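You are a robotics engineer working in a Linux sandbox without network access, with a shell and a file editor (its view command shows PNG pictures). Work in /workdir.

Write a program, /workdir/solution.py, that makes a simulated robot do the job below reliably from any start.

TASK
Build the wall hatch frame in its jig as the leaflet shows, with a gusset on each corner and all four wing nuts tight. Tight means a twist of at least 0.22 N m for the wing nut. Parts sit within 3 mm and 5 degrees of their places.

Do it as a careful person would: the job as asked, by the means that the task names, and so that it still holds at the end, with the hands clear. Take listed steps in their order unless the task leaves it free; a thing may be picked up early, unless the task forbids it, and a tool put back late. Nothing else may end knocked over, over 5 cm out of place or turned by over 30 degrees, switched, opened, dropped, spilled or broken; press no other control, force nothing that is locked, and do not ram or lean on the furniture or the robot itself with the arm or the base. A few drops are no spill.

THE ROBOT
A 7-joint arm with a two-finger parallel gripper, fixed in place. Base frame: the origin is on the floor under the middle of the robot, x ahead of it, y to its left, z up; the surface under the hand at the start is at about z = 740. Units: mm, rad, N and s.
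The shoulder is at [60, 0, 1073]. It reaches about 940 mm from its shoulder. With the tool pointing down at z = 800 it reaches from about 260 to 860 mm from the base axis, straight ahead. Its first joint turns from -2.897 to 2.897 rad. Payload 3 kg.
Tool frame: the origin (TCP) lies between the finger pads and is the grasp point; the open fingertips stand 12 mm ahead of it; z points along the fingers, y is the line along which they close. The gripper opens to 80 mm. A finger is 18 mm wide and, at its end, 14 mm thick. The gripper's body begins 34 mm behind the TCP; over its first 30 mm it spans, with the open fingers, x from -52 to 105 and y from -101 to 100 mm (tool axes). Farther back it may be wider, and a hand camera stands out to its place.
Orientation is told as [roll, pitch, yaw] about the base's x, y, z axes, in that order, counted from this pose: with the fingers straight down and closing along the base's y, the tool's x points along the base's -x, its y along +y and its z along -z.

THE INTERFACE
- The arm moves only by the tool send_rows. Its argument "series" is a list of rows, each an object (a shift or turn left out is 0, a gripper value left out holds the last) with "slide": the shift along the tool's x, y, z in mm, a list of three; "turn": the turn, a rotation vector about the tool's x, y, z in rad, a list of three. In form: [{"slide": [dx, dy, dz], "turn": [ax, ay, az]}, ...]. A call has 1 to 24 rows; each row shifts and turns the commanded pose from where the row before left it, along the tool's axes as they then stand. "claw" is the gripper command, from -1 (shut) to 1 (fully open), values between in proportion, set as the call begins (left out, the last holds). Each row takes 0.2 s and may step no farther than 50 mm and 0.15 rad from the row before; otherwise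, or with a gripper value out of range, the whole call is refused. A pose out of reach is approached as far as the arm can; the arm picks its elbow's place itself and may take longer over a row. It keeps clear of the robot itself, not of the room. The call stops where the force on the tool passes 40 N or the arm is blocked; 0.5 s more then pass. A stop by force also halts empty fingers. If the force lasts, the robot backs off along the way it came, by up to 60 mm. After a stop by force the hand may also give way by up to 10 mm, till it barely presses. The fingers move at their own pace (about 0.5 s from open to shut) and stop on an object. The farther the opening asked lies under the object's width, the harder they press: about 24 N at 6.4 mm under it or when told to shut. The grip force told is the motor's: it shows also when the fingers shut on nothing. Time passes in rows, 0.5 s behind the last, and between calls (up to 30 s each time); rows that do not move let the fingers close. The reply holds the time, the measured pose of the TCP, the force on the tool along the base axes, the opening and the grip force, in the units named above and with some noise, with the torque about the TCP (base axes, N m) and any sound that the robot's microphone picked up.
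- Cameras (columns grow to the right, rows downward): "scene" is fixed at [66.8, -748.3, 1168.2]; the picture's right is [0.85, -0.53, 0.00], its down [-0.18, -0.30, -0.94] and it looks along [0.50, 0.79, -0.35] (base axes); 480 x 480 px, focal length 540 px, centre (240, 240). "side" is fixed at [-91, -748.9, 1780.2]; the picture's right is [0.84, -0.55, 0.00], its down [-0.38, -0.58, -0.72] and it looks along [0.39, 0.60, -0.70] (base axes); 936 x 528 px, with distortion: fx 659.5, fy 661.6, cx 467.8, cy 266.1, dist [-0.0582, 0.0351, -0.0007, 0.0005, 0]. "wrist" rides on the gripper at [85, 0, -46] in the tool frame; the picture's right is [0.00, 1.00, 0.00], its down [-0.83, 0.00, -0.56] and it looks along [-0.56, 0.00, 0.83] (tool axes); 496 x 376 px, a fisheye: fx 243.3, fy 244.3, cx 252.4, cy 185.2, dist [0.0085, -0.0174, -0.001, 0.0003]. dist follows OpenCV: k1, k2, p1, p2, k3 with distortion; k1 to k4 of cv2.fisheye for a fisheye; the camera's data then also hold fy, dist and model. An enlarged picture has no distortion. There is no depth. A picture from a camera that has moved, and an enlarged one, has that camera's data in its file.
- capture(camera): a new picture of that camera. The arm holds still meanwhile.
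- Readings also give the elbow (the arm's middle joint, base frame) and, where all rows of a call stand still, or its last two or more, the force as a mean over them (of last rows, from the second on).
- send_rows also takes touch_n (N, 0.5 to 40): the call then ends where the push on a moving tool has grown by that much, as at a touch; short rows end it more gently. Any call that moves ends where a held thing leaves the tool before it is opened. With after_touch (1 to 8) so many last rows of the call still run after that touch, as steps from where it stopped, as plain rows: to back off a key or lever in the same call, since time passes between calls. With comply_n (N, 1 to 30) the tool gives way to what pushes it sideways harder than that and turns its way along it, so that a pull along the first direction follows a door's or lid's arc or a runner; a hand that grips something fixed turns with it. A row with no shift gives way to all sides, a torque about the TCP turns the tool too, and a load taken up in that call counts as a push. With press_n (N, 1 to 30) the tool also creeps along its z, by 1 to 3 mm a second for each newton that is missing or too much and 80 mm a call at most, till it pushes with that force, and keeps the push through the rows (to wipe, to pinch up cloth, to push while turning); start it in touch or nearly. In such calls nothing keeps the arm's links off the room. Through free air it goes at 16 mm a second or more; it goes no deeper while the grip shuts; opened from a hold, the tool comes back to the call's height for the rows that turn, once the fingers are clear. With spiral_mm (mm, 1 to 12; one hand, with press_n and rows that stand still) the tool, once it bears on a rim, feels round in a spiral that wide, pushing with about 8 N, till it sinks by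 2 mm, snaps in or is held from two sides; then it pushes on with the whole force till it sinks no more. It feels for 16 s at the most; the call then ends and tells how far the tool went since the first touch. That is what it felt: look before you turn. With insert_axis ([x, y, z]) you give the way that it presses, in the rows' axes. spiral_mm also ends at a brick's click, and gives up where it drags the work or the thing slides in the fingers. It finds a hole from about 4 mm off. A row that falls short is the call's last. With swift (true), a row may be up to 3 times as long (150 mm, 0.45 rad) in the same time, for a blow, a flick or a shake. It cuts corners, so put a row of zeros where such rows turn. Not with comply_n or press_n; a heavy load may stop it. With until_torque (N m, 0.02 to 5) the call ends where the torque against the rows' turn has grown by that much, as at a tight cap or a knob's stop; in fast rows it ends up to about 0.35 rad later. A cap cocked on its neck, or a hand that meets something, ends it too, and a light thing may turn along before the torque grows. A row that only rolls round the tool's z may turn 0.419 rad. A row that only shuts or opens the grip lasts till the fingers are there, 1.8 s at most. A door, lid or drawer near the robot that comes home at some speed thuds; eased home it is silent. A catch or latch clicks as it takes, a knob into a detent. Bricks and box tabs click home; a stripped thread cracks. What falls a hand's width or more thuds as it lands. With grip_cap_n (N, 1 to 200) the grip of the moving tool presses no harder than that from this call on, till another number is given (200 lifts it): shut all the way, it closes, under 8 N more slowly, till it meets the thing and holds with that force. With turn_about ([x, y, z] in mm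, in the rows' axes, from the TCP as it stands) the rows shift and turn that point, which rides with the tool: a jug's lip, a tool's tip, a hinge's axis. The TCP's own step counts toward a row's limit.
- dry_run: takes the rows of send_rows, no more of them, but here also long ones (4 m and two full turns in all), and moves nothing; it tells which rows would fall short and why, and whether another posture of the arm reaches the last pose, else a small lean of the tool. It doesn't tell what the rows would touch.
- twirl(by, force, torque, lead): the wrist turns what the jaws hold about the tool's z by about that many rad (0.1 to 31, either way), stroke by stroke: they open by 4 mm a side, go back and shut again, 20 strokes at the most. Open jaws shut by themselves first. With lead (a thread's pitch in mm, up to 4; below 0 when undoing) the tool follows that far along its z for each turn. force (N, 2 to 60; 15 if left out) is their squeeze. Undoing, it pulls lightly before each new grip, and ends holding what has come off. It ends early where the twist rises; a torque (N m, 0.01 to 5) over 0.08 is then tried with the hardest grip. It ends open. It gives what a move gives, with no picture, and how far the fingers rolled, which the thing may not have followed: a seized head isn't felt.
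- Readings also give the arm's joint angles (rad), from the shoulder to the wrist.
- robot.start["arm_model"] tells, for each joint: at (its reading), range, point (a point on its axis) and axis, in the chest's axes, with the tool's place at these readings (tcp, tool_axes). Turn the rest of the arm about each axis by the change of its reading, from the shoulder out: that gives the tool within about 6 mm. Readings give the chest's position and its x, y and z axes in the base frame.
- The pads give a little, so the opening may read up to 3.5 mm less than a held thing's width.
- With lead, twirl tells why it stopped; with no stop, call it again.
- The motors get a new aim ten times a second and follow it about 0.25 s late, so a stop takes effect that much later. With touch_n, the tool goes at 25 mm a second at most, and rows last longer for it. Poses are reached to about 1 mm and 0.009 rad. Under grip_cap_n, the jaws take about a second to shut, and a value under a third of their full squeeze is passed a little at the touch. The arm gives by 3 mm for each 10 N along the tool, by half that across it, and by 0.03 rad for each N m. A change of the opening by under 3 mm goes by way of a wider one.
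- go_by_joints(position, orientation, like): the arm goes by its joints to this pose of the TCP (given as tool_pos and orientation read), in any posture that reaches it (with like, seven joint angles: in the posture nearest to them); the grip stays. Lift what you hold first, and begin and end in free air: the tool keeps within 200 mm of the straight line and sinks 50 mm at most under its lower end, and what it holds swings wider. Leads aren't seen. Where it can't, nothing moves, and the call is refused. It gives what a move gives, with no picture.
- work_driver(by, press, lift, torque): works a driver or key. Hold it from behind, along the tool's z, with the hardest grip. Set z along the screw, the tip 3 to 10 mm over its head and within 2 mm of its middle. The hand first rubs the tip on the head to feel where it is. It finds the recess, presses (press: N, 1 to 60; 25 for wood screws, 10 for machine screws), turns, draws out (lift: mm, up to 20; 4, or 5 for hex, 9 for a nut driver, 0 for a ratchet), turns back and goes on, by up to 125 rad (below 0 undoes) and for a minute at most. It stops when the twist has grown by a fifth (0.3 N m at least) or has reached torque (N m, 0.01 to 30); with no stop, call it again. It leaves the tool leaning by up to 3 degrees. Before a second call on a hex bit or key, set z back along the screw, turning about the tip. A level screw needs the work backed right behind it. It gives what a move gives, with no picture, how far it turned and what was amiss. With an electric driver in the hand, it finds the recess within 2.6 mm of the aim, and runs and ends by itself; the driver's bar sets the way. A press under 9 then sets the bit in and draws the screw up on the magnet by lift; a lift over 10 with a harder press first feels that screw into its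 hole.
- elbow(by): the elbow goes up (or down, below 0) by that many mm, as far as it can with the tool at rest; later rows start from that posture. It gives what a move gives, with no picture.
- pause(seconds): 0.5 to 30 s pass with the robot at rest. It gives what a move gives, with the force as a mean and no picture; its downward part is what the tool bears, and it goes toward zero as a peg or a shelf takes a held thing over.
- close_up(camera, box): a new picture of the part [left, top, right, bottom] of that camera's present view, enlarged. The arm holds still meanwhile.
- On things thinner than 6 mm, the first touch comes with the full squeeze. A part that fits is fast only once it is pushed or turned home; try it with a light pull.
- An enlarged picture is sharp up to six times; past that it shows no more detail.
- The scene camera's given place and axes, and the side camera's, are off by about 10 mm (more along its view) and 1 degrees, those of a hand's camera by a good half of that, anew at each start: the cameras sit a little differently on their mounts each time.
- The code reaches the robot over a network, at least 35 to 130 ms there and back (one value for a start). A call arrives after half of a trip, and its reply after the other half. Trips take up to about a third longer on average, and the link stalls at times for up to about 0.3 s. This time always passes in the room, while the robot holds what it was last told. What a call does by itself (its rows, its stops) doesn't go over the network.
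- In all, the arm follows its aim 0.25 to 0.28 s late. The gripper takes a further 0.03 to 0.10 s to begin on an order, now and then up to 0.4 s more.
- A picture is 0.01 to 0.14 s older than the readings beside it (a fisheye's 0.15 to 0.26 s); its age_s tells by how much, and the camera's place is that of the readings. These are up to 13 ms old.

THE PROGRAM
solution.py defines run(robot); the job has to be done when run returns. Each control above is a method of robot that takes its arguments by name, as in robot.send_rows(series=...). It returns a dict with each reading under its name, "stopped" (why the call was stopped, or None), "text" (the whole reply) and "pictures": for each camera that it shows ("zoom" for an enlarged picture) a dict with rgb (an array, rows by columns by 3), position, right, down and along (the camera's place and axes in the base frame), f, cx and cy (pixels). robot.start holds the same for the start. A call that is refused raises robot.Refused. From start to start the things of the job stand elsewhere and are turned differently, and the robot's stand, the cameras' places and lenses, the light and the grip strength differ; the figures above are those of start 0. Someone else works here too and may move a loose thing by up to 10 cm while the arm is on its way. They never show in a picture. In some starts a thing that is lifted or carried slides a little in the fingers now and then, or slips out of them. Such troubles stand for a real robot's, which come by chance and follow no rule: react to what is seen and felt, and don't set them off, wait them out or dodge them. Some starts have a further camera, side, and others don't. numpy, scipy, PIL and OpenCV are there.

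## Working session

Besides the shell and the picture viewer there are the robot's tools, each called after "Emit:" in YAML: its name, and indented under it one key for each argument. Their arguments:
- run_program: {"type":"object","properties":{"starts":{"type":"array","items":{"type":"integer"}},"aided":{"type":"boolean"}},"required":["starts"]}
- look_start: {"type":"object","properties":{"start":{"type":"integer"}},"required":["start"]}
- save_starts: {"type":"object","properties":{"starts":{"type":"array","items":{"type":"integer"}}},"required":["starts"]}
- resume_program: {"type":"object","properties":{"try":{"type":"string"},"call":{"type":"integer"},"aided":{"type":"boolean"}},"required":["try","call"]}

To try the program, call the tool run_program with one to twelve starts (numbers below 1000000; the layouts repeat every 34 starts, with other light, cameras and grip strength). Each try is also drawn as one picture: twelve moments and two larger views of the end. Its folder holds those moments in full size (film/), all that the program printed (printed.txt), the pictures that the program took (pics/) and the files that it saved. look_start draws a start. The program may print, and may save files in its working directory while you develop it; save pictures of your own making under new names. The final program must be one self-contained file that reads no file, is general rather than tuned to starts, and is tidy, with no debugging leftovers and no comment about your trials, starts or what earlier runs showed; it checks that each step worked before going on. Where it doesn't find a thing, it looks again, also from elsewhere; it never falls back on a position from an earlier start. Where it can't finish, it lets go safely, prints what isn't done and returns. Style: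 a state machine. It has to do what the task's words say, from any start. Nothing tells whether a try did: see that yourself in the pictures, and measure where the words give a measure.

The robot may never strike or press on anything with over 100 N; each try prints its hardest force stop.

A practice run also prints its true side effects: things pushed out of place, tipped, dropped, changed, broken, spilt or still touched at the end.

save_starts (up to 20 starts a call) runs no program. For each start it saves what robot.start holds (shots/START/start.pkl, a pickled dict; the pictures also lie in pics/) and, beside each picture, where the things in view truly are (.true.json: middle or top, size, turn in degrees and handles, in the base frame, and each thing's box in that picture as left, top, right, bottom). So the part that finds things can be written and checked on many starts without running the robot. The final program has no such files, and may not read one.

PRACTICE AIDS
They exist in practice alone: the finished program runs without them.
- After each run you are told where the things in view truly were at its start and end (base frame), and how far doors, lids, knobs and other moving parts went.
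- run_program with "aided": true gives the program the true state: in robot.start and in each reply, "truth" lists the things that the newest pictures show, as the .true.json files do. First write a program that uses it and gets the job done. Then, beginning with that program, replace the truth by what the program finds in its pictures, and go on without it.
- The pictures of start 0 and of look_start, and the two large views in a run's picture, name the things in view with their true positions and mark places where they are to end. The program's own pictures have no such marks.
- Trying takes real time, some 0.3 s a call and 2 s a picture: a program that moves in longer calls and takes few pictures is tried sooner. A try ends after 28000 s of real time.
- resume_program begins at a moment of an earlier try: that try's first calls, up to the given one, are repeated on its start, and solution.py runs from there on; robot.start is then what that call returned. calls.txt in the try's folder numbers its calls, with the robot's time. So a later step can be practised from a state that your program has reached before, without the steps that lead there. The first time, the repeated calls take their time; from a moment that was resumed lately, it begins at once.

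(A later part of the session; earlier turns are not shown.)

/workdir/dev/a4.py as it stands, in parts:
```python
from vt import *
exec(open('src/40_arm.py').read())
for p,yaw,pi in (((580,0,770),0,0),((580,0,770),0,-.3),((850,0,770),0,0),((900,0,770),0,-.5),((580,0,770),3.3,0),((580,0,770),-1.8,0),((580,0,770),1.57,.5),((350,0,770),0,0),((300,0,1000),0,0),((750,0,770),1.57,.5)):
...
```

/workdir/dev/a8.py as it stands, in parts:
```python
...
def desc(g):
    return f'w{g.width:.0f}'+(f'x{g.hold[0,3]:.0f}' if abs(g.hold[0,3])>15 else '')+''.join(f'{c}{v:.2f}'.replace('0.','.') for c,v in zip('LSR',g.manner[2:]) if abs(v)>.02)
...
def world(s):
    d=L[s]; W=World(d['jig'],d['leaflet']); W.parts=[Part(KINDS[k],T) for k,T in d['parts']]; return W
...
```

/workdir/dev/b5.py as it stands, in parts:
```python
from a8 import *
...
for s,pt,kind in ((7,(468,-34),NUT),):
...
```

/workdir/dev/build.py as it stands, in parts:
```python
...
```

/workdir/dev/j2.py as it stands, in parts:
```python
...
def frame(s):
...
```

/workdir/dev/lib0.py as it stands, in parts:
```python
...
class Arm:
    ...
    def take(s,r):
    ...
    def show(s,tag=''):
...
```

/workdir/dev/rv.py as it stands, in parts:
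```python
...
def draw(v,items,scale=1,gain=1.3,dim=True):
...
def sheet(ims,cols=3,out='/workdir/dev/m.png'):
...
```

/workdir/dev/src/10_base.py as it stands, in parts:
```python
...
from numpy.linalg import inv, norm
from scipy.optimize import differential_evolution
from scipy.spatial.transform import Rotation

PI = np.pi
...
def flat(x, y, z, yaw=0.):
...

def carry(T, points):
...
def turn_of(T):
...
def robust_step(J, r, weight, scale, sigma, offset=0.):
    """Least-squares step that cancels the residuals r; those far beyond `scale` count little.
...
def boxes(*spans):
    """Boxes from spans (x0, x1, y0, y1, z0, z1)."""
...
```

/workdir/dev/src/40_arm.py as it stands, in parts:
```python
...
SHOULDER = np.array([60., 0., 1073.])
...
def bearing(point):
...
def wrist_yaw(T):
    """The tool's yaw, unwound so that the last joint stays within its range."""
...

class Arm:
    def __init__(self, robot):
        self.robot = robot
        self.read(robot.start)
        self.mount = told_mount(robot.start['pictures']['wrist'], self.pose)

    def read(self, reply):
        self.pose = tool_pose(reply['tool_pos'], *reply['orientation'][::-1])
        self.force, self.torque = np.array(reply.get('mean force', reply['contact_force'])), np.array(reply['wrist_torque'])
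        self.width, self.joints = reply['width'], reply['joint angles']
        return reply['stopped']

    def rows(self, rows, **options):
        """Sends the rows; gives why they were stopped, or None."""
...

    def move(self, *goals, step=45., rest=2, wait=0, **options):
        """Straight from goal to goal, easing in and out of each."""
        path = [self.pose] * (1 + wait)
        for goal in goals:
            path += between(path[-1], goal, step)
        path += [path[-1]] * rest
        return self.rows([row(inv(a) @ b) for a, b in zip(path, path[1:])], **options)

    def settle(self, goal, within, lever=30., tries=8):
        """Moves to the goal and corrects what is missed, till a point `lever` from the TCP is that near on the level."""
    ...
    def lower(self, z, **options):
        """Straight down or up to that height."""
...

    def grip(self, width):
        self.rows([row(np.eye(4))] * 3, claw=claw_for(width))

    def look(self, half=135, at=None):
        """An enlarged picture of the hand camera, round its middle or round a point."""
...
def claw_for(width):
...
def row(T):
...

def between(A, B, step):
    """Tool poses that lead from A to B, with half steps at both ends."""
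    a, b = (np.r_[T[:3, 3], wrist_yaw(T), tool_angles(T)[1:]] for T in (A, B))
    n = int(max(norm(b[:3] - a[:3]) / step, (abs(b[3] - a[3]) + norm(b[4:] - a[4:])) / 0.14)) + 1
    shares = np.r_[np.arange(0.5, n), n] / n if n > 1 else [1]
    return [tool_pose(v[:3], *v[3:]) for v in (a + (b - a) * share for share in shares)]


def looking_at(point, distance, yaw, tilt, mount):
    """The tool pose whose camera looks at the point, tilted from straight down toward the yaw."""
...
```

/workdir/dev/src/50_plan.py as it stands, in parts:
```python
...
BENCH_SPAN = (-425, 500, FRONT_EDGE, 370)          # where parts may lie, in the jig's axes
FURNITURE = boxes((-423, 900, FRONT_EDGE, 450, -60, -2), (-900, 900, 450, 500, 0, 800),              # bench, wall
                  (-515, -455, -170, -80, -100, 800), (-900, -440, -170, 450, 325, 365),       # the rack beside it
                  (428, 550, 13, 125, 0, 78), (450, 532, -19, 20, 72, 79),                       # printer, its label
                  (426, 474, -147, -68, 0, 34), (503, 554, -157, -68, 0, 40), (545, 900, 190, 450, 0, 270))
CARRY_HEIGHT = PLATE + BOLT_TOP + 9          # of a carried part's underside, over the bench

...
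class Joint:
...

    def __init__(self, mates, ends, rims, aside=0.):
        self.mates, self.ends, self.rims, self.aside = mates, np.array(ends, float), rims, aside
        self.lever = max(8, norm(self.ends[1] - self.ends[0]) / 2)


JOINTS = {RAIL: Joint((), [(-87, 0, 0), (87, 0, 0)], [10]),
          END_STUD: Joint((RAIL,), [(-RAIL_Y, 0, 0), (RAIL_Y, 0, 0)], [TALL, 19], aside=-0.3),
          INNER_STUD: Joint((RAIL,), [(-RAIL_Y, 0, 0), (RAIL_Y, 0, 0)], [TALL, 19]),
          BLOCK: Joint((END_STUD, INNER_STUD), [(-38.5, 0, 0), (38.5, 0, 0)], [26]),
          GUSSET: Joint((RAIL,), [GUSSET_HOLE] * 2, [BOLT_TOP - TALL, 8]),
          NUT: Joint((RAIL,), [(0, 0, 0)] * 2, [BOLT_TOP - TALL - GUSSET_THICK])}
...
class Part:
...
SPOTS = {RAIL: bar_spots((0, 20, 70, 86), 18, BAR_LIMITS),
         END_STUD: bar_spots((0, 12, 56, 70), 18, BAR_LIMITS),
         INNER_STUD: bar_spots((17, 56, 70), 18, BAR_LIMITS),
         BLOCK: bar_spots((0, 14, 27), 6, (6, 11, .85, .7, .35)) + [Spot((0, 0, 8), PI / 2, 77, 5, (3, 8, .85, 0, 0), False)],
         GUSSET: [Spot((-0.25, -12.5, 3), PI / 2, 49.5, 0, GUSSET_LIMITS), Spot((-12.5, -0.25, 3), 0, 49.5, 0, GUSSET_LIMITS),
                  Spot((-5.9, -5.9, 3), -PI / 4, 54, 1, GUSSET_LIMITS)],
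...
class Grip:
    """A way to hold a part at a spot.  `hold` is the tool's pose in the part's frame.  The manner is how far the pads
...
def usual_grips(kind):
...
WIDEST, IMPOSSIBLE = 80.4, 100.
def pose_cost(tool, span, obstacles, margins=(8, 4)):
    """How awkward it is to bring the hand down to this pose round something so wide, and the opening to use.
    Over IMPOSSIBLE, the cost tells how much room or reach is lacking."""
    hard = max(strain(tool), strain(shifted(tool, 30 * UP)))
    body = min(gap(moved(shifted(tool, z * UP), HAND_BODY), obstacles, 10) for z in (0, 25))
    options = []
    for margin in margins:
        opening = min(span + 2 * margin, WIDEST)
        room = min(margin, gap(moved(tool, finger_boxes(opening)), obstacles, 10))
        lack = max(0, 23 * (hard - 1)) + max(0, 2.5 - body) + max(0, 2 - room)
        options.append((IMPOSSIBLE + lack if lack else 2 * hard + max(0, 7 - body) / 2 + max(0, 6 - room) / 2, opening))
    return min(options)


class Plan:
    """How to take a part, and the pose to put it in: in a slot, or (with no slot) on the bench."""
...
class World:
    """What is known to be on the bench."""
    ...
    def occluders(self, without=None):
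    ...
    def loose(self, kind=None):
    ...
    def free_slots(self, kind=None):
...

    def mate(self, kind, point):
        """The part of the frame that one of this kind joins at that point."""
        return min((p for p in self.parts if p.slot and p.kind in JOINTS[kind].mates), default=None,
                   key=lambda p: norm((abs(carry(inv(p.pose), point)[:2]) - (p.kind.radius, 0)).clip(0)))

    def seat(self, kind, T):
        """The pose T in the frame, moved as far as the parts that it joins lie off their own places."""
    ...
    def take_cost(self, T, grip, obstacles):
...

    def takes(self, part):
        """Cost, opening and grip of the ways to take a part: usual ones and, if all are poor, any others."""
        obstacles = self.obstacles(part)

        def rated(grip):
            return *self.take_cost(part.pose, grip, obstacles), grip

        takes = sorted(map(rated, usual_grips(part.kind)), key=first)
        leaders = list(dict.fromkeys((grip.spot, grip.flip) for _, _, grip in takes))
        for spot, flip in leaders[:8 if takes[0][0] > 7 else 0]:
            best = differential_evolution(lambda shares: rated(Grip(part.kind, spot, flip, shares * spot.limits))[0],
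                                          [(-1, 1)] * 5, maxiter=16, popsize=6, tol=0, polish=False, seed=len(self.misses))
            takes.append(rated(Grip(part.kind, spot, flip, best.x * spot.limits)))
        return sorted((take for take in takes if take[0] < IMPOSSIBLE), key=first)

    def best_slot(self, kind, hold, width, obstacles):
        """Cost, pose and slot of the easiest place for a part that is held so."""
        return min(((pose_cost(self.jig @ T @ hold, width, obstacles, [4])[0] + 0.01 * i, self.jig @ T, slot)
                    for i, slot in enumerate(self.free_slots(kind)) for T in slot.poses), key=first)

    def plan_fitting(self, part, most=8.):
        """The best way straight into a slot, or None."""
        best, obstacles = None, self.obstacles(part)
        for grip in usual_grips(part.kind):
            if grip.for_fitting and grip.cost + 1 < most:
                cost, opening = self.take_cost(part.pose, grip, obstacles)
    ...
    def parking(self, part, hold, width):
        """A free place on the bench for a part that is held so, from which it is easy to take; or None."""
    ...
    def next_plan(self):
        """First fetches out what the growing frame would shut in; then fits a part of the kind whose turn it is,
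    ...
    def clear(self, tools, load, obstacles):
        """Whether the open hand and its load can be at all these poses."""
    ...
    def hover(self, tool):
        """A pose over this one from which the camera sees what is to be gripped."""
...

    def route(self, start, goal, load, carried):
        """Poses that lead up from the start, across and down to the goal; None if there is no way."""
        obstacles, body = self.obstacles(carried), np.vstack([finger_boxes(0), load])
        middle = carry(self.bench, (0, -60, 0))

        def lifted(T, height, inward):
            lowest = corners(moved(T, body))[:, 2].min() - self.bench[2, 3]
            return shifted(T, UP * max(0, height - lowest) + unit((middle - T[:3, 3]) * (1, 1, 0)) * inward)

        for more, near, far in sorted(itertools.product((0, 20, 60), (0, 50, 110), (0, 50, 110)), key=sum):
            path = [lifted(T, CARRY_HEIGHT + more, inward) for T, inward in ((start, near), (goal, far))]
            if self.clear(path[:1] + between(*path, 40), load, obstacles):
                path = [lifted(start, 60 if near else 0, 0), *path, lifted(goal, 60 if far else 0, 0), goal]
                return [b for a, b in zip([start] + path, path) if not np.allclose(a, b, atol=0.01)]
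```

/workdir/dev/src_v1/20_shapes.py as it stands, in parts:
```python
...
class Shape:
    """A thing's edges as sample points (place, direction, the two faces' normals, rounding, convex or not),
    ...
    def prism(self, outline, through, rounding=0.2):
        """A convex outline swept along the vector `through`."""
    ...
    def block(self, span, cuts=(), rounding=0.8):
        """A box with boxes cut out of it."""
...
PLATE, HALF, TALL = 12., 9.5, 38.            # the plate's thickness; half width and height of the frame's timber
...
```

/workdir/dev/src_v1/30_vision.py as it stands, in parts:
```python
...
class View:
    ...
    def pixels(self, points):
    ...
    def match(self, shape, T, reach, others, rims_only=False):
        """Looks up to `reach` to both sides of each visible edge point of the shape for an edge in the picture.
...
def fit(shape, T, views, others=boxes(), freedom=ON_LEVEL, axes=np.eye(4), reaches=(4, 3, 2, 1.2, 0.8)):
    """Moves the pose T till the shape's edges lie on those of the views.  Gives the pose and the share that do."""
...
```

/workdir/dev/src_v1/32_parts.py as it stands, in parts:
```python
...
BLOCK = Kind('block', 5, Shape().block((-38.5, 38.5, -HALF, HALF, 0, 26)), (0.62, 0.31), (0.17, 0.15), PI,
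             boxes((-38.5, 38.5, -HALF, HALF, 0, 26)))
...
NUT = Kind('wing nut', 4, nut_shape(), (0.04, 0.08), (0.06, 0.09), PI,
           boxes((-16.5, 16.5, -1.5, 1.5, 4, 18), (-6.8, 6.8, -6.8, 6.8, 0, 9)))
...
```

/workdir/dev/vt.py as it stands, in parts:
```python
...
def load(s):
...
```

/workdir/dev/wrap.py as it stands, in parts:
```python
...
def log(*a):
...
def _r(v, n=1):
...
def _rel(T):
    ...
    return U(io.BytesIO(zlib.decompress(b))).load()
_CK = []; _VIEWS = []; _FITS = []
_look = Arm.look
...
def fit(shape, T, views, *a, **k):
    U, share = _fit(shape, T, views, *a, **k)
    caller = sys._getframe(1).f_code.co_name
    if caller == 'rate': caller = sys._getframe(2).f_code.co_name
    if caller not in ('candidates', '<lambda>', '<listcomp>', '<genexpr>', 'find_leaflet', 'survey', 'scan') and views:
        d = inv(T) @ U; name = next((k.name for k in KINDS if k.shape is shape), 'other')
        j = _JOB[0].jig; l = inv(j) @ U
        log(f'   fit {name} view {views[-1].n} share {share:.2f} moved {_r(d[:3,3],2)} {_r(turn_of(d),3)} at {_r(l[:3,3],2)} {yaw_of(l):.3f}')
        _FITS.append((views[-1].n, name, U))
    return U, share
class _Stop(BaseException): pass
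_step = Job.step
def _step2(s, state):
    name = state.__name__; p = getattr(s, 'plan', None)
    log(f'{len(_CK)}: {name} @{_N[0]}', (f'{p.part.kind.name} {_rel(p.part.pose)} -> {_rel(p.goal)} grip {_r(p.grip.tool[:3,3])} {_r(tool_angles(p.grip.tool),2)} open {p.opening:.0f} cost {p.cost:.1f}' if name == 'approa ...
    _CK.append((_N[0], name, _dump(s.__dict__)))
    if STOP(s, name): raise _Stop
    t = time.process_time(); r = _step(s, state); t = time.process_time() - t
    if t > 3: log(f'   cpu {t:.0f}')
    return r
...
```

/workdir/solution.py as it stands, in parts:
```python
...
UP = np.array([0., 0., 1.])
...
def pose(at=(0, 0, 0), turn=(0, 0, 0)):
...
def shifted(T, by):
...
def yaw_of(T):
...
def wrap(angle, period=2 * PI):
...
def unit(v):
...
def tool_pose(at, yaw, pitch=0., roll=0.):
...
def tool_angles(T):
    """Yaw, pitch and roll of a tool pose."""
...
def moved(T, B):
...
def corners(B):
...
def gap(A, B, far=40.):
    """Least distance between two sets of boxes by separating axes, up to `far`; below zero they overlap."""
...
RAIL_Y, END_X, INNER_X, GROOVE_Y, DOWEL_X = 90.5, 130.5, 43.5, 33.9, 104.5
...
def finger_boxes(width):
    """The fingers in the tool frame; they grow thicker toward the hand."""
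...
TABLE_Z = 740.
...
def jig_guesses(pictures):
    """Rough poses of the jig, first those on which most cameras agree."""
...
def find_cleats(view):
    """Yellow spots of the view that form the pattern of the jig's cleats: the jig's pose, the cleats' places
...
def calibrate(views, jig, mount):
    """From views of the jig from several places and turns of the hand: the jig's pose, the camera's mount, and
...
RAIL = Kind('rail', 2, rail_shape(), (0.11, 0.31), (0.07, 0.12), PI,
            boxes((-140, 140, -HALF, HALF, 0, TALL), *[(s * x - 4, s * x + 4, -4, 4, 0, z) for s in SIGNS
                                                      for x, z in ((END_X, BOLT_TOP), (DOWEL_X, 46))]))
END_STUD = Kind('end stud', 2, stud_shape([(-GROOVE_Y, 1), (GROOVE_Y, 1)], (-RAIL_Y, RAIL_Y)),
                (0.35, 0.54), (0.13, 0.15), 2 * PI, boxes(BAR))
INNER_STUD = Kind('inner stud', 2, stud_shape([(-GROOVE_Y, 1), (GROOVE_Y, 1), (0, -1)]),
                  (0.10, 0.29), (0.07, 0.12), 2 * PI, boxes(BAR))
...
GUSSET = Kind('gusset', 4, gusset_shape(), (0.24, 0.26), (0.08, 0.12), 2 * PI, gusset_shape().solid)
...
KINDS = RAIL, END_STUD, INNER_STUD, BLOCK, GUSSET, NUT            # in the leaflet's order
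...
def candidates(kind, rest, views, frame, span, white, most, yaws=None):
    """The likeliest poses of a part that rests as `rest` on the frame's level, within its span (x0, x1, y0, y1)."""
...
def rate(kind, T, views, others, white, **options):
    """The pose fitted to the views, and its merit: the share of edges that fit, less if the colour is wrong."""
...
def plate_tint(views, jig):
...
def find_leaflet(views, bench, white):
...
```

```bash
cd /workdir/dev; cat > b6.py <<'E'
from rv import *
import vt
from scipy.optimize import minimize
def face_fit(V,B,span):
    # fit each of the box's spans to the edges
    span=np.array(span,float)
    for reach in (4,3,2,1.5,1):
        sh=Shape(4).block(tuple(span),rounding=.5); rows=[]
        for v in V:
            P,n,d,w=v.match(sh,B,reach,boxes())
            if not len(P): continue
            l=carry(inv(B),P); nl=n@B[:3,:3]
            J=np.stack([nl[:,k//2]*(abs(l[:,k//2]-span[k])<1.01) for k in range(6)],1); rows.append(np.c_[J,d,w])
        R=np.vstack(rows); span+=robust_step(R[:,:6],R[:,6],R[:,7],max(.3,reach/4),np.array([5,5,5,5,.01,5]))
    return span.round(1),round(np.mean(abs(R[:,6])<.8),2)
for s in (0,2,3,5,7,9,13,15):
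    V,jig,M,q,f=vt.load(s); B=jig@flat(0,0,-PLATE)
    print(s,*[x for sp in ((430,548,15,123,0,75),(429,471,-144,-71,0,31),(506,551,-154,-71,0,37)) for x in face_fit(V,B,sp)])
E
export OMP_NUM_THREADS=1 OPENBLAS_NUM_THREADS=1; python3 b6.py; ls /workdir/runs | head -30 | tr '\n' ' '; grep -il "printer\|label" /workdir/shots/*/pics/*.true.json | head
```

```text
0 [431.6 550.2  15.9 124.4  -0.   73.3] 0.91 [ 428.9  471.4 -143.1  -69.9   -0.    29.5] 0.57 [ 508.8  554.4 -151.   -71.     0.    31.1] 0.73
2 [431.3 550.   16.3 124.6   0.   73. ] 0.88 [ 428.8  471.5 -139.6  -70.    -0.    30.1] 0.69 [ 507.5  553.3 -150.1  -70.3    0.    32.2] 0.67
3 [431.6 550.7  16.6 125.    0.   72.9] 0.82 [ 429.7  472.3 -139.6  -69.6   -0.    29.6] 0.68 [ 509.2  554.1 -149.6  -72.     0.    31.5] 0.62
5 [431.5 550.   16.2 124.5   0.   73. ] 0.9 [ 428.4  472.  -139.7  -69.8    0.    29.9] 0.64 [ 507.6  552.7 -149.9  -70.7    0.    31.9] 0.71
7 [431.6 550.   16.6 124.6   0.   73.6] 0.75 [ 428.7  471.6 -139.6  -69.3    0.    30.5] 0.71 [ 507.7  552.7 -149.8  -69.7    0.    32.4] 0.62
9 [430.8 548.9  16.2 124.6   0.   73.7] 0.78 [ 429.1  470.7 -139.4  -69.6    0.    30.4] 0.66 [ 508.1  550.  -150.2  -73.     0.    35.1] 0.62
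13 [431.2 549.7  16.2 124.5   0.   73.2] 0.77 [ 428.7  471.7 -143.8  -69.5    0.    29.8] 0.61 [ 507.7  553.1 -150.6  -69.9   -0.    31.6] 0.67
15 [431.8 550.4  17.6 124.9   0.   73. ] 0.68 [ 428.1  472.5 -139.4  -69.6   -0.    29.4] 0.65 [ 508.5  554.9 -150.   -69.6    0.    30.7] 0.59
002_start1 003_start0 004_start0 005_start0 006_start0 007_start1 008_start0 009_start0 009_start1 009_start2 009_start3 009_start4 009_start5 010_start10 010_start11 010_start12 010_start13 010_start14 010_start15 010_start16 010_start6 010_start7 010_start8 010_start9 011_start0 011_start1 011_start2 012_start0 013_start0 014_start0 
```

```bash
cd /workdir/dev; cat > b7.py <<'E'
exec(open('b6.py').read().split('for s in')[0])
for s in (0,2,3,5,7,9):
    V,jig,M,q,f=vt.load(s); B=jig@flat(0,0,-PLATE)
    sh=Shape(4).prism([(-38,0,0),(38,0,0),(38,110,0),(-38,110,0)],(0,0,.3),0)
    T,sc=fit(sh,B@flat(491,-16,75),V,freedom=np.array([5,5,5,.1,.01,.05]),reaches=(4,3,2,1.5,1,1))
    l=inv(B)@T; print(s,l[:3,3].round(1),turn_of(l).round(3),round(sc,2))
    if s==7:
        P=carry(B,(490,30,70)); V=sorted(V,key=lambda v:norm(v.pixels(P[None])[0]-248))[:2]
        sheet([vt.draw(v,[(sh,T)],scale=2,gain=1)[400:,:600] for v in V])
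E
export OMP_NUM_THREADS=1 OPENBLAS_NUM_THREADS=1; python3 b7.py
```

```text
0 [490.6 -17.1  75. ] [-0.002 -0.01  -0.004] 0.85
2 [489.8 -17.7  75.5] [-0.001 -0.005 -0.003] 0.84
3 [490.3 -17.2  75.4] [ 0.    -0.007 -0.002] 0.88
5 [491.5 -14.7  70.3] [0.067 0.059 0.042] 0.73
7 [489.5 -17.7  76.4] [ 0.002 -0.003  0.001] 0.86
9 [489.2 -17.4  76.2] [ 0.    -0.001 -0.001] 0.85
```

View /workdir/dev/m.png

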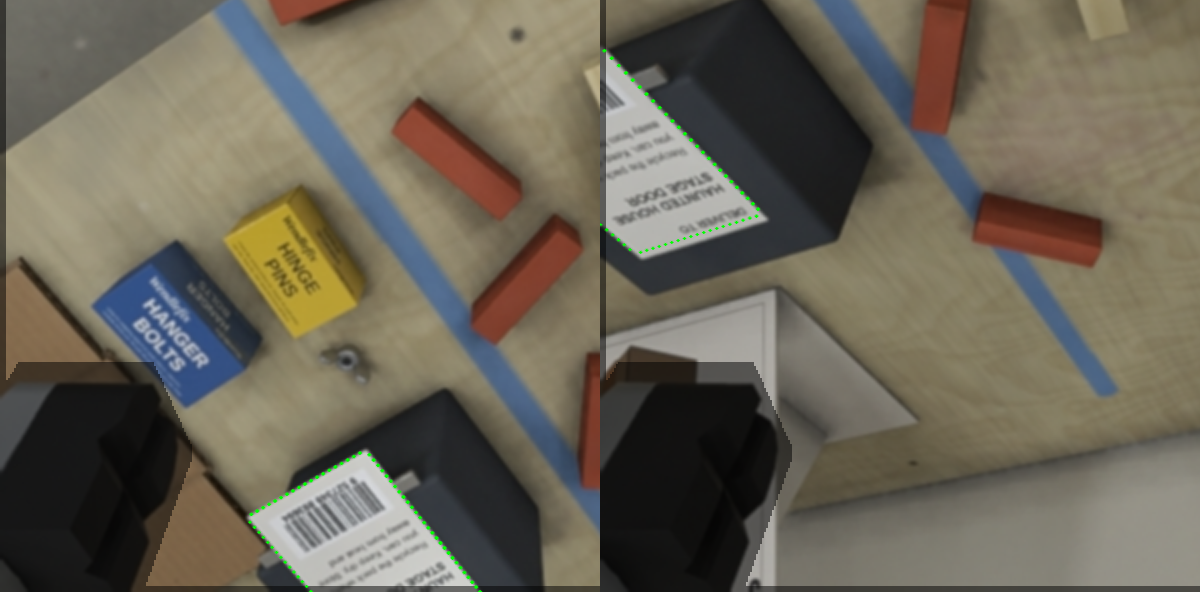

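```bash
cd /workdir/dev; python3 - <<'E'
s=open('src/50_plan.py').read()
a=s.index('                  (428, 550, 13'); b=s.index('CARRY_HEIGHT =')
s=s[:a]+'''                  (430, 551, 15, 126, 0, 74), (452, 528, -17, 100, 75, 76),                    # printer, its label
                  (428, 472, -141, -69, 0, 30), (507, 554, -151, -69, 0, 32),                  # two cartons
                  (545, 900, 190, 450, 0, 270))                                                # the next job's leaflet
'''+s[b:]
s=s.replace("max(0, 2.5 - body)","max(0, 1.5 - body)")
open('src/50_plan.py','w').write(s)
E
export OMP_NUM_THREADS=1 OPENBLAS_NUM_THREADS=1; (python3 a8.py 5 4 > o1.txt &  python3 a8.py 7 3 15 > o2.txt; wait); cat o1.txt o2.txt; python3 b5.py | sed 's/np.int64//g'
```

```text
5  Pend(-411,77)>(-330,70)5.7w19L.07R.29 XXXblo(417,220,14,r873,0) Pwin(124,-218)>(210,-140)2.3w14L-.25 Pwin(-385,-125)>(-330,-140)2.2w14L-.25 [20s]
4  inn7.6w19x57L-.25 blo6.2w19x15L.25S.60 Pblo(392,93)>(330,40)9.0w19x-30L.67S-.67 [11s]
7  blo6.6w19L.50S-.30 gus6.4w50L-.25S-.30 win6.1w14S.30 Pwin(468,-34)>(330,-20)14.0w3x-19L-.31S-.39 Pwin(-68,-237)>(-210,-170)2.3w14L.25 [8s]
3  Pwin(53,-128)>(330,-200)5.1w33L.06S.12 Pblo(372,80)>(330,100)6.5w77L-.25 Pwin(-374,-96)>(-330,-110)2.9w33 [8s]
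15  Pblo(434,-33)>(330,-20)4.6w19x-28L-.25 win7.8w14S-.60 Pwin(395,-115)>(330,-110)2.0w33 Pwin(-413,81)>(-330,70)3.5w33L-.25 [4s]
7 (0, 0, 2.5) 0 105.6 [-2.22 -2.24 -0.3  -0.44 -0.01] strain 0.00 gap -3.6 ((2), (5)) fing 6.6
7 (0, 0, 2.5) 3 101.2 [ 2.06 -2.48  0.54 -0.46 -0.  ] strain 0.00 gap 0.9 ((3), (5)) fing 6.9
7 (0, 0, 8) 0 104.2 [0.8  2.92 0.65 0.2  0.05] strain 0.17 gap -0.2 ((3), (5)) fing 0.4
7 (0, 0, 8) 3 105.0 [ 4.44 -2.98 -0.57  0.19  0.12] strain 0.04 gap -2.1 ((1), (5)) fing 1.6
7 (-17.5, 0, 6) 0 13.8 [ 0.6  -1.61 -0.31 -0.4  -0.  ] strain 0.00 gap 3.0 ((2), (5)) fing 3.1
7 (-17.5, 0, 6) 3 16.4 [-0.99  1.98  0.43 -0.4  -0.06] strain 0.00 gap 2.4 ((3), (5)) fing 2.2
7 (17.5, 0, 6) 0 109.6 [ 0.2   1.83 -0.43 -0.15 -0.14] strain 0.00 gap -6.9 ((1), (5)) fing 6.8
7 (17.5, 0, 6) 3 106.2 [ 0.32  1.98  0.6  -0.25  0.1 ] strain 0.00 gap -3.4 ((2), (6)) fing 7.7
```

```bash
cd /workdir/dev; python3 -c "import scipy;print(scipy.__version__)"; python3 - <<'E'
s=open('src/50_plan.py').read()
a=s.index('    def takes(self, part)'); b=s.index('    def best_slot')
s=s[:a]+'''    def takes(self, part):
        """Cost, opening and grip of the ways to take a part: usual ones and, if all are poor, ones bred from them."""
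        obstacles, chance = self.obstacles(part), np.random.default_rng(len(self.misses))

        def rated(grip):
            return *self.take_cost(part.pose, grip, obstacles), grip

        def bred(takes, size):
            for _ in range(30):
                _, _, grip = takes[min(chance.geometric(0.4), len(takes)) - 1]
                step, limits = size * chance.normal(size=5) * (chance.random(5) < 0.7), grip.spot.limits
                takes.append(rated(Grip(part.kind, grip.spot, grip.flip, np.clip(grip.manner + step * limits, -limits, limits))))
                takes.sort(key=first)
            return takes

        takes = sorted(map(rated, usual_grips(part.kind)), key=first)
        if takes[0][0] > 7:
            lines = [[take for take in takes if (take[2].spot, take[2].flip) == (spot, flip)]
                     for spot in SPOTS[part.kind] for flip in (0, PI)]
            for size, kept in zip(np.geomspace(0.8, 0.03, 20), np.geomspace(14, 2, 20)):
                lines = sorted((bred(line, size) for line in lines), key=lambda line: line[0][0])[:round(kept)]
            takes = [line[0] for line in lines]
        return [take for take in takes if take[0] < IMPOSSIBLE]

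'''+s[b:]
s=s.replace("(6, 11, .85, .7, .35)","(6, 11, .85, .7, .4)")
open('src/50_plan.py','w').write(s)
s=open('src/10_base.py').read()
s=s.replace("from scipy.optimize import differential_evolution\n","")
open('src/10_base.py','w').write(s)
E
cat > b8.py <<'E'
from a8 import *
for s,pt,kind in [((5,(417,220),BLOCK),(7,(468,-34),NUT),(4,(392,93),BLOCK))[int(a)] for a in sys.argv[1:]]:
    W=world(s); part=min(W.loose(kind),key=lambda p:norm((inv(W.bench)@p.pose)[:2,3]-pt)); W.parts=[part]
    for k in range(6):
        W.misses.append(np.eye(4)); t=time.time(); tk=W.takes(part); print(s,[f'{c:.1f}{desc(g)}' for c,o,g in tk[:2]],round(time.time()-t),flush=True)
E
export OMP_NUM_THREADS=1 OPENBLAS_NUM_THREADS=1; (python3 b8.py 0 > o1.txt &  python3 b8.py 1 2 > o2.txt; wait); cat o1.txt o2.txt
```

```text
1.16.1
5 ['12.3w19x-28L.22S-.14R-.31', '13.3w19x-19L.35S-.18R-.33'] 4
5 ['12.2w19x-30L-.23S-.14R.32', '13.3w19x-19L.35S-.18R-.33'] 4
5 ['12.4w19x-30L.18S-.15R-.32', '12.6w19x-28L-.24S-.14R.31'] 4
5 ['12.4w19x-28L.19S-.17R-.33', '12.5w19x-30L-.19S-.15R.33'] 4
5 ['12.3w19x-29L.22S-.16R-.32', '13.1w19x-17L.39S-.18R-.34'] 4
5 ['12.3w19x-31L-.21S-.15R.31', '12.7w19x-30L.19S-.17R-.33'] 5
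7 ['13.6w3x-19L-.30S-.40', '15.7w3x-19L.43S-.40R-.02'] 3
7 ['13.6w3x-18L-.30S-.40', '15.8w3x-19L.44S-.40R-.04'] 3
7 ['13.6w3x-18L-.31S-.40', '15.8w3x-19L.43S-.40R-.03'] 3
7 ['13.6w3x-18L-.31S-.40', '16.1w3x-19L.43S-.40R-.05'] 3
7 ['13.6w3x-18L-.31S-.40', '16.8w3x-20L.41S-.40R-.05'] 4
7 ['13.6w3x-18L-.30S-.40', '15.9w3x-19L.44S-.40R-.04'] 4
4 ['8.7w19x-32L.60S-.69', '10.2w19x-20L.77S-.70'] 4
4 ['8.5w19x-30L.61S-.70', '9.9w19x-24L.70S-.70'] 4
4 ['8.7w19x-32L.58S-.70', '10.1w19x-22L.73S-.70'] 4
4 ['8.5w19x-31L.61S-.70', '10.0w19x-24L.71S-.70'] 4
4 ['8.6w19x-31L.61S-.70', '10.0w19x-36L-.48S-.70'] 4
4 ['8.6w19x-30L.61S-.70', '9.9w19x-24L.70S-.70'] 5
```

```bash
cd /workdir/dev; cat > src/60_job.py <<'E'


# ---------------------------------------------------------------- the job

FIRM = np.array([3, 0.1, 0.1, 0.001, 0.01, 0.001])         # how a part can lie between the pads otherwise than thought
SLID = np.array([10, 0.1, 5, 0.001, 0.3, 0.001])
SEATED = np.array([0.4, 0.4, 0.01, 1e-5, 1e-5, 0.003])     # how a part of the frame can
FINE = (1.5, 1, 0.8)
NUDGES = (0, 0), (0, 0), (0, .9), (0, -.9), (.9, 0), (-.9, 0)
PIVOT_TORQUE = 170.                                        # N mm that the pads bear without letting a part tilt
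TIGHT = 0.4                                                # N m, with a margin over the 0.22 asked for
WINGS_FREE = 43.                                           # the opening that lets a nut's wings pass
MOST_SETBACKS = 20


class Job:
    """The state machine: each state is a method that gives the next one.  A Setback in any state leads to `recover`."""

    def __init__(self, robot):
        self.arm = Arm(robot)
        self.jig = self.world = self.white = self.plan = None
        self.held = None                     # the pose of the part in the hand, in the tool frame
        self.setbacks = self.attempt = self.searches = 0
        self.rims, self.proven = [], []

    def step(self, state):
        try:
            return state()
        except Setback as setback:
            print(f'{state.__name__}: {setback}')
            self.setbacks += 1
            return self.recover if self.setbacks <= MOST_SETBACKS else self.give_up

    def run(self, state):
        while state:
            state = self.step(state)

    # ---- moving and looking

    def travel(self, goal, **options):
        load = boxes() if self.held is None else moved(self.held, self.plan.part.kind.bulk)
        path = self.world.route(self.arm.pose, goal, load, self.plan.part if len(load) else None) if self.world else [goal]
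        if self.arm.move(*path, **options):
            raise Setback('the hand was stopped on its way')

    def view_of(self, point, distance, tilt, turn=0.):
        self.travel(looking_at(point, distance, bearing(point) + turn, tilt, self.arm.mount), claw=1)
        return self.arm.look()

    def bench_views(self, aside=0.):
        points = carry(self.jig, [(x + aside, y, -PLATE) for x, y in BENCH_LOOKS])
        return [self.view_of(point, 400, np.clip((norm((point - SHOULDER)[:2]) - 360) / 570, 0, 0.7)) for point in points]

    def look_at(self, part):
        return self.arm.look(170 if part.kind.radius > 90 else 110, part.pose[:3, 3])

    def rate_from_here(self, part, **options):
        """Fits the part's pose to a new picture; gives the merit."""
        part.pose, merit = rate(part.kind, part.pose, [self.look_at(part)], self.world.occluders(part), self.white, **options)
        return merit

    def look_in_hand(self):
        """Finds how the part lies between the pads.  Gives the view and the share of the part's edges that fit."""
        part, tool = self.plan.part, self.arm.pose
        view, others = self.arm.look(135 if part.kind.radius > 20 else 80, tool[:3, 3]), self.world.occluders(part)
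        part.pose, share = fit(part.kind.shape, tool @ self.held, [view], others, FIRM, tool, FINE)
        if share < 0.75:
            slid = max((fit(part.kind.shape, tool @ pose((x, 0, z), (0, pitch, 0)) @ self.held, [view], others, SLID, tool)
                        for x in (0, -5, 5) for z in (0, 6) for pitch in (0, -.2, .2)), key=lambda found: found[1])
            if slid[1] > share + 0.06:
                part.pose, share = slid
        self.held = inv(tool) @ part.pose
        return view, share

    def let_go(self, opening):
        self.arm.open(opening)
        self.held = None

    # ---- states: finding things

    def find_jig(self):
        guesses = [T[:3, 3] for T in jig_guesses(self.arm.robot.start['pictures'].values())]
        for point in guesses + [carry(flat(0, 0, TABLE_Z, turn), (560, 0, 0)) for turn in (0, 0.4, 0.8, -0.4, -0.8)]:
            seen = find_cleats(self.view_of(point, 400, 0.35))
            if seen:
                self.jig = seen[0]
                return self.survey
        print('The jig is not in sight.')
        return self.give_up

    def survey(self):
        views = [self.view_of(self.jig[:3, 3], 300, tilt, turn)
                 for turn, tilt in ((PI, 0.6), (PI / 2, 0.5), (-PI / 2, 0.7), (0, 0.45))] + self.bench_views()
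        jig, mount, share = calibrate(views, self.jig, self.arm.mount)
        if share < 0.4:
            raise Setback('the pictures of the jig do not agree')
        self.jig, self.arm.mount, self.white = jig, mount, plate_tint(views, jig)
        self.world = World(jig, find_leaflet(views, jig @ flat(0, 0, -PLATE), self.white)[0])
        for kind in BLOCK, GUSSET, END_STUD, RAIL, INNER_STUD, NUT:
            self.world.take_stock(kind, views, self.white)
        return self.choose

    def search(self):
        """Looks over the bench again, each time from other places, for missing parts."""
        world = self.world
        views = self.bench_views(aside=(0, 50, -30)[self.searches])
        for kind in KINDS:
            world.take_stock(kind, views, self.white)
        kind = self.plan.part.kind if self.plan else world.free_slots()[0].kind
        self.searches = (self.searches + 1) * (world.missing(kind) > 0)
        if self.searches == 3:
            print(f'A {kind.name} is nowhere to be found.')
            return self.give_up
        return self.search if self.searches else self.choose

    def choose(self):
        world, self.plan = self.world, None
        if not world.free_slots():
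            return self.next_nut
        if not world.loose(world.free_slots()[0].kind):
            return self.search
        self.plan = world.next_plan()
        if self.plan is None:
            print(f'No {world.free_slots()[0].kind.name} can be got at.')
            return self.give_up
        return self.approach

    # ---- states: fetching a part

    def approach(self):
        plan, part = self.plan, self.plan.part
        self.travel(self.world.hover(part.pose @ plan.grip.tool), claw=claw_for(plan.opening))
        if self.rate_from_here(part) < 0.4:
            raise Setback(f'the {part.kind.name} is not where it was')
        return self.grasp

    def grasp(self):
        arm, grip, part = self.arm, self.plan.grip, self.plan.part
        tool = part.pose @ grip.tool
        tips = corners(moved(tool, finger_boxes(self.plan.opening)))[:, 2].min()
        over = shifted(tool, UP * (corners(moved(part.pose, part.kind.bulk))[:, 2].max() - tips + 4))
        self.world.misses.append(tool)
        for goal, within in (over, 0.8 if grip.width > 70 else 1.5), (tool, 1.5):
            if arm.move(goal, step=10, touch_n=4):
                raise Setback(f'the hand touched something on its way down to the {part.kind.name}')
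            arm.settle(goal, within)
        arm.shut()
        miss = inv(arm.pose) @ tool
        self.held = pose(miss[:3, 3] * (1, 0, 1), turn_of(miss) * (0, 1, 0)) @ inv(grip.hold)
        if abs(arm.width - grip.width + 0.7) > min(2.5, grip.width / 2) or (self.plan.slot and self.look_in_hand()[1] < 0.5):
            self.let_go(self.plan.opening)
            raise Setback(f'the fingers did not get the {part.kind.name} as meant')
        self.world.misses.pop()
        arm.loaded = True
        return self.bring

    def bring(self):
        plan, self.attempt = self.plan, 0
        self.rims = JOINTS[plan.part.kind].rims if plan.slot else [10]
        if plan.slot and plan.part.kind is NUT:
            plan.goal = plan.goal @ flat(0, 0, 0, stroke_start(plan.goal) - tool_angles(plan.goal @ inv(self.held))[0])
        self.travel(shifted(plan.goal @ inv(self.held), UP * (self.rims[0] + 8)))
        return self.aim if plan.slot else self.set_down

    def set_down(self):
        arm, plan, part = self.arm, self.plan, self.plan.part
        self.look_in_hand()
        tool = plan.goal @ inv(self.held)
        arm.move(shifted(tool, 8 * UP), step=10)
        arm.lower(tool[2, 3] - 3, step=2, touch_n=3)
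        self.let_go(plan.grip.width + 16)
        part.pose, part.in_reach = plan.goal, True
        arm.move(shifted(arm.pose, 60 * UP))
        if self.rate_from_here(part) < 0.4:
            raise Setback(f'the {part.kind.name} is not where it was set down')
        return self.choose

    # ---- states: fitting a part

    def home(self):
        """The tool's pose when the part in the hand is in its place."""
        return self.world.seat(self.plan.part.kind, self.plan.goal) @ flat(*NUDGES[self.attempt], 0) @ inv(self.held)

    def try_again(self, why):
        """Draws the part back over the edge that it has to pass."""
        self.arm.lower(self.home()[2, 3] + self.rims[0] + 4, step=4)
        if self.attempt + 1 == len(NUDGES):
            raise Setback(f'the {self.plan.part.kind.name} {why}')
        self.attempt += 1
        return self.aim

    def aim(self):
        world, part = self.world, self.plan.part
        view, share = self.look_in_hand()
        if share < 0.45:
            raise Setback(f'the {part.kind.name} has moved in the fingers')
        for mate in {world.mate(part.kind, end) for end in carry(self.plan.goal, JOINTS[part.kind].ends)} - {None}:
            T, share = fit(mate.kind.shape, mate.pose, [view], world.occluders(mate), SEATED, reaches=FINE)
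            if share > 0.5:
                mate.pose = T
        return self.start_thread if part.kind is NUT else self.enter

    def wiggle(self, radius, push):
        joint, home = JOINTS[self.plan.part.kind], self.home()
        middle = carry(home @ self.held, joint.ends.mean(0))
        self.arm.wiggle(home, middle, radius, 0.5 * radius / joint.lever, push)

    def enter(self):
        arm, joint, home = self.arm, JOINTS[self.plan.part.kind], self.home()
        rim = home[2, 3] + self.rims[0]
        push = np.clip(PIVOT_TORQUE / norm(carry(self.held, joint.ends)[:, :2], axis=1).max(), 1.3, 4)
        arm.settle(shifted(home, UP * (self.rims[0] + 3)), 0.6, joint.lever)
        arm.lower(rim - 5, step=2, touch_n=min(push, 2.2))
        for radius in 0.6, 1.1, 1.6, 2.2:
            if arm.pose[2, 3] > rim - 3.5:
                self.wiggle(radius, push)
        if arm.pose[2, 3] > rim - 3.5:
            return self.try_again('does not go in')
        ahead = [height for height in self.rims if home[2, 3] + height - 3.5 < arm.pose[2, 3]]
        self.rims = ahead or self.rims[-1:]
        return self.enter if ahead else self.press

    def press(self):
        arm, z = self.arm, self.home()[2, 3]
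        arm.lower(z - 1.5, step=3, touch_n=8, comply_n=1.5)
        for push in 4, 8:
            if arm.pose[2, 3] > z + 1.2:
                self.wiggle(0.6, push)
        return self.release if arm.pose[2, 3] < z + 1.7 else self.try_again('does not go home')

    def release(self):
        part = self.plan.part
        self.let_go(self.plan.grip.width + 9)
        self.world.enter(self.plan)
        self.arm.move(shifted(self.arm.pose, 60 * UP))
        self.rate_from_here(part, reaches=(2, *FINE))
        return self.choose

    # ---- states: the wing nuts

    def start_thread(self):
        arm, home = self.arm, self.home()
        arm.settle(shifted(home, UP * (self.rims[0] + 3)), 0.5, 0)
        arm.lower(home[2, 3] + 3, step=2, touch_n=2.5)
        if self.attempt:
            self.wiggle(1, 3)
        arm.roll(PI, 0.3, press_n=3)
        if not arm.lower(arm.pose[2, 3] + 5, step=2, touch_n=3.5):
            return self.try_again('does not catch its thread')
        self.let_go(WINGS_FREE)
        self.world.enter(self.plan)
        return self.tighten

    def tighten(self):
        """Half turns by the hub; near the end the wings bear on the pads, and the twist is read at rest."""
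        arm, nut = self.arm, self.plan.part
        start = self.stroke_pose(nut)
        for _ in range(22):
            arm.swing_to(start, claw=claw_for(WINGS_FREE))
            arm.roll(PI, claw=-1, until_torque=0.2)
            while 0.08 < arm.torque[2] < TIGHT and wrist_yaw(arm.pose) > wrist_yaw(start) - PI - 0.2:
                arm.roll(0.12)
            if arm.torque[2] >= TIGHT:
                break
        twist = arm.torque[2]
        arm.open(WINGS_FREE)
        nut.pose = nut.pose @ flat(0, 0, 0, tool_angles(arm.pose)[0] + 0.25 - yaw_of(nut.pose))
        arm.move(shifted(arm.pose, 30 * UP))
        self.rate_from_here(nut, freedom=np.array([2, 2, 4, 1e-5, 1e-5, 0.3]), reaches=(3, 2, *FINE))
        if twist < TIGHT:
            print('A wing nut does not get tight.')
            return self.give_up
        return self.choose

    def stroke_pose(self, nut):
        """The tool's pose at the start of a half turn, with the pads along the nut's wings."""
        at = carry(self.world.seat(NUT, nut.meant), usual_grips(NUT)[0].hold[:3, 3])
        return tool_pose(at, stroke_start(nut.pose) + 0.9 + wrap(yaw_of(nut.pose) - stroke_start(nut.pose) - 0.9, PI))

    def next_nut(self):
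        """When all is built, tries each nut once more: the frame may have settled under it."""
        slot = next((slot for slot in self.world.slots if slot.kind is NUT and slot not in self.proven), None)
        if slot is None:
            return self.finish
        self.proven.append(slot)
        self.plan = Plan(slot.part, None, WINGS_FREE, slot.part.meant, slot, 0)
        self.travel(shifted(self.stroke_pose(slot.part), 20 * UP), claw=claw_for(WINGS_FREE))
        self.arm.move(self.stroke_pose(slot.part), step=10, touch_n=4)
        return self.tighten

    # ---- states: trouble and the end

    def recover(self):
        """Puts down what the hand still holds; else looks for the part again."""
        arm, plan = self.arm, self.plan
        if self.world is None:
            return self.find_jig
        if arm.loaded:
            plan.slot, plan.goal = None, self.world.parking(plan.part, inv(self.held), plan.grip.width)
            return self.give_up if plan.goal is None else self.bring
        self.held = None
        if plan and plan.part in self.world.loose():
            self.world.parts.remove(plan.part)
        return self.search

    def give_up(self):
        self.setbacks = MOST_SETBACKS
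        return self.finish

    def finish(self):
        if self.world:
            self.view_of(self.jig[:3, 3], 330, 0.4)
            for kind in KINDS:
                if self.world.free_slots(kind):
                    print(f'Not done: {len(self.world.free_slots(kind))} x {kind.name}.')


def stroke_start(T):
    """The tool's yaw from which a half turn at this place keeps the camera on the robot's side."""
    return bearing(T[:3, 3]) + 0.3 + PI / 2


def run(robot):
    job = Job(robot)
    job.run(job.find_jig)
E
python3 - <<'E'
s=open('src/40_arm.py').read()
s=s.replace('''class Arm:
    def __init__(self, robot):
        self.robot = robot
''','''class Setback(Exception):
    """A step has not worked."""


STILL = {'slide': [0, 0, 0], 'turn': [0, 0, 0]}


class Arm:
    def __init__(self, robot):
        self.robot = robot
        self.loaded = False                  # whether the fingers should have something between them
''')
s=s.replace('''        self.width, self.joints = reply['width'], reply['joint angles']
''','''        self.width = reply['width']
        if self.loaded and self.width < 1:
            self.loaded = False
            raise Setback('the part has slipped out of the fingers')
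''')
s=s.replace("def move(self, *goals, step=45., rest=2, wait=0, **options):","def move(self, *goals, step=45., **options):")
s=s.replace("path = [self.pose] * (1 + wait)","path = [self.pose]").replace("        path += [path[-1]] * rest\n","").replace("zip(path, path[1:])], **options)","zip(path, path[1:])] + [STILL] * 2, **options)")
s=s.replace('''    def grip(self, width):
        self.rows([row(np.eye(4))] * 3, claw=claw_for(width))
''','''    def wiggle(self, over, middle, radius, yaw, push):
        """Presses down over that pose while the point `middle` goes twice round a circle and swings by the yaw."""
        level = shifted(over, UP * (self.pose - over)[2, 3])
        goals = [pose(middle + radius * np.array([np.cos(t), np.sin(t), 0]), UP * yaw * np.sin(t / 2)) @ shifted(level, -middle)
                 for t in np.arange(12) * PI / 3]
        self.move(*goals, level, press_n=float(push), insert_axis=(-UP @ self.pose[:3, :3]).tolist())

    def roll(self, by, step=0.4, **options):
        """Turns about the tool's z, once the fingers have done what they are told."""
        return self.rows([STILL] * 2 * ('claw' in options) + roll_rows(by, step) + [STILL] * 3, **options)

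    def swing_to(self, goal, **options):
        """To a pose that lies mostly a roll away."""
        by = wrist_yaw(self.pose) - wrist_yaw(goal)
        ready = goal @ flat(0, 0, 0, -by)
        self.rows([STILL] * 2 + [row(inv(self.pose) @ ready)] + roll_rows(by, 0.4) + [STILL], **options)

    def shut(self):
        self.rows([STILL] * 3, claw=-1)

    def open(self, width):
        self.loaded = False
        self.rows([STILL] * 3, claw=claw_for(width))
''')
s=s.replace('''def between(A''','''def roll_rows(by, step):
    n = int(abs(by) / step) + 1
    return [{'turn': [0, 0, float(by / n)]}] * n


def between(A''')
open('src/40_arm.py','w').write(s)

s=open('src/50_plan.py').read()
s=s.replace('''    def __init__(self, mates, ends, rims, aside=0.):
        self.mates, self.ends, self.rims, self.aside = mates, np.array(ends, float), rims, aside
        self.lever = max(8, norm(self.ends[1] - self.ends[0]) / 2)''','''    def __init__(self, mates, ends, rims, aside=0.):
        self.mates, self.ends, self.rims, self.aside = mates, np.array(ends, float), rims, aside
        self.lever = max(DOWEL_APART, norm(self.ends[1] - self.ends[0]) / 2)''').replace("DOWEL_APART","END_X - DOWEL_X")
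s=s.replace("FURNITURE = boxes(","BENCH_LOOKS = (-90, -120), (-270, -120), (-270, 140), (-90, 140), (110, 140), (310, 140), (310, -120), (110, -120)\nFURNITURE = boxes(")
s=s.replace('''    def mate(self, kind, point):''','''    def missing(self, kind):
        return len(self.free_slots(kind)) - len(self.loose(kind))

    def take_stock(self, kind, views, white):
        """Adds missing parts of the kind that the views show."""
        if self.missing(kind):
            found = [rate(kind, T, views, self.occluders(), white)
                     for T in candidates(kind, np.eye(4), views, self.bench, BENCH_SPAN, white, kind.count + 5)]
            for T, merit in sorted(found, key=lambda f: -f[1]):
                if merit > 0.3 and self.missing(kind) and gap(moved(T, kind.shape.solid), self.occluders()) > -2:
                    self.parts.append(Part(kind, T))

    def enter(self, plan):
        """Notes that the plan's part now belongs to the frame."""
        part = plan.part
        part.pose, part.meant, part.slot, plan.slot.part = plan.goal, plan.goal, plan.slot, part

    def mate(self, kind, point):''')
a=s.index('    def route(self')
s=s[:a]+'''    def route(self, start, goal, load, carried):
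        """Poses that lead up from the start, across and down to the goal: the lowest and straightest that are clear."""
        obstacles, body = self.obstacles(carried), np.vstack([finger_boxes(0), load])
        middle = carry(self.bench, (0, -60, 0))

        def lifted(T, height, inward):
            lowest = corners(moved(T, body))[:, 2].min() - self.bench[2, 3]
            return shifted(T, UP * max(0, height - lowest) + unit((middle - T[:3, 3]) * (1, 1, 0)) * inward)

        for more, near, far in sorted(itertools.product((0, 20, 60), (0, 50, 110), (0, 50, 110)), key=sum):
            path = [lifted(T, CARRY_HEIGHT + more, inward) for T, inward in ((start, near), (goal, far))]
            if self.clear(path[:1] + between(*path, 40), load, obstacles):
                break
        path = [lifted(start, 60 if near else 0, 0), *path, lifted(goal, 60 if far else 0, 0), goal]
        return [b for a, b in zip([start] + path, path) if not np.allclose(a, b, atol=0.01)]
'''
open('src/50_plan.py','w').write(s)

s=open('wrap.py').read()
s=s.replace("""    if caller == 'rate': caller = sys._getframe(2).f_code.co_name
""","""    if caller == 'rate': caller = sys._getframe(2).f_code.co_name
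    _LAST[0] = share
""").replace("_CK = [];","_LAST = [0]; _CK = [];")
s=s.replace("""class _Stop(BaseException)""","""_lih = Job.look_in_hand
def _lih2(s):
    before = s.held; v, share = _lih(s); d = s.held @ inv(before); m = carry(s.held, s.plan.part.kind.inside.mean(0)) - carry(before, s.plan.part.kind.inside.mean(0))
    log(f'   hand {share:.2f} moved {_r(m,2)} {_r(turn_of(d),3)} view {v.n}'); _FITS.append((v.n, s.plan.part.kind.name, s.plan.part.pose)); return v, share
Job.look_in_hand = _lih2
_ts = World.take_stock
def _ts2(s, kind, *a, **k):
    n = len(s.parts); m = s.missing(kind); _ts(s, kind, *a, **k)
    if m: log(f'   stock {kind.name} missing {m}->{s.missing(kind)}', *[_rel(p.pose) + f'{yaw_of(inv(s.jig) @ p.pose):.2f}' for p in s.parts[n:]])
World.take_stock = _ts2
_print = print
def print(*a):
    _print(*a); log('PRINT', *a)
class _Stop(BaseException)""")
s=s.replace("grip {_r(p.grip.tool[:3,3])} {_r(tool_angles(p.grip.tool),2)} open","{\"fit\" if p.slot else \"PARK\"} grip {_r(p.grip.hold[:3,3])} w{p.grip.width} {_r(p.grip.manner,2)} open")
s=s.replace("'survey', 'scan')","'survey', 'take_stock', 'look_in_hand')")
open('wrap.py','w').write(s)
E
python3 build.py; python3 -m pyflakes /workdir/solution.py 2>&1 | head
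```

```text
python3.13: No module named pyflakes
```

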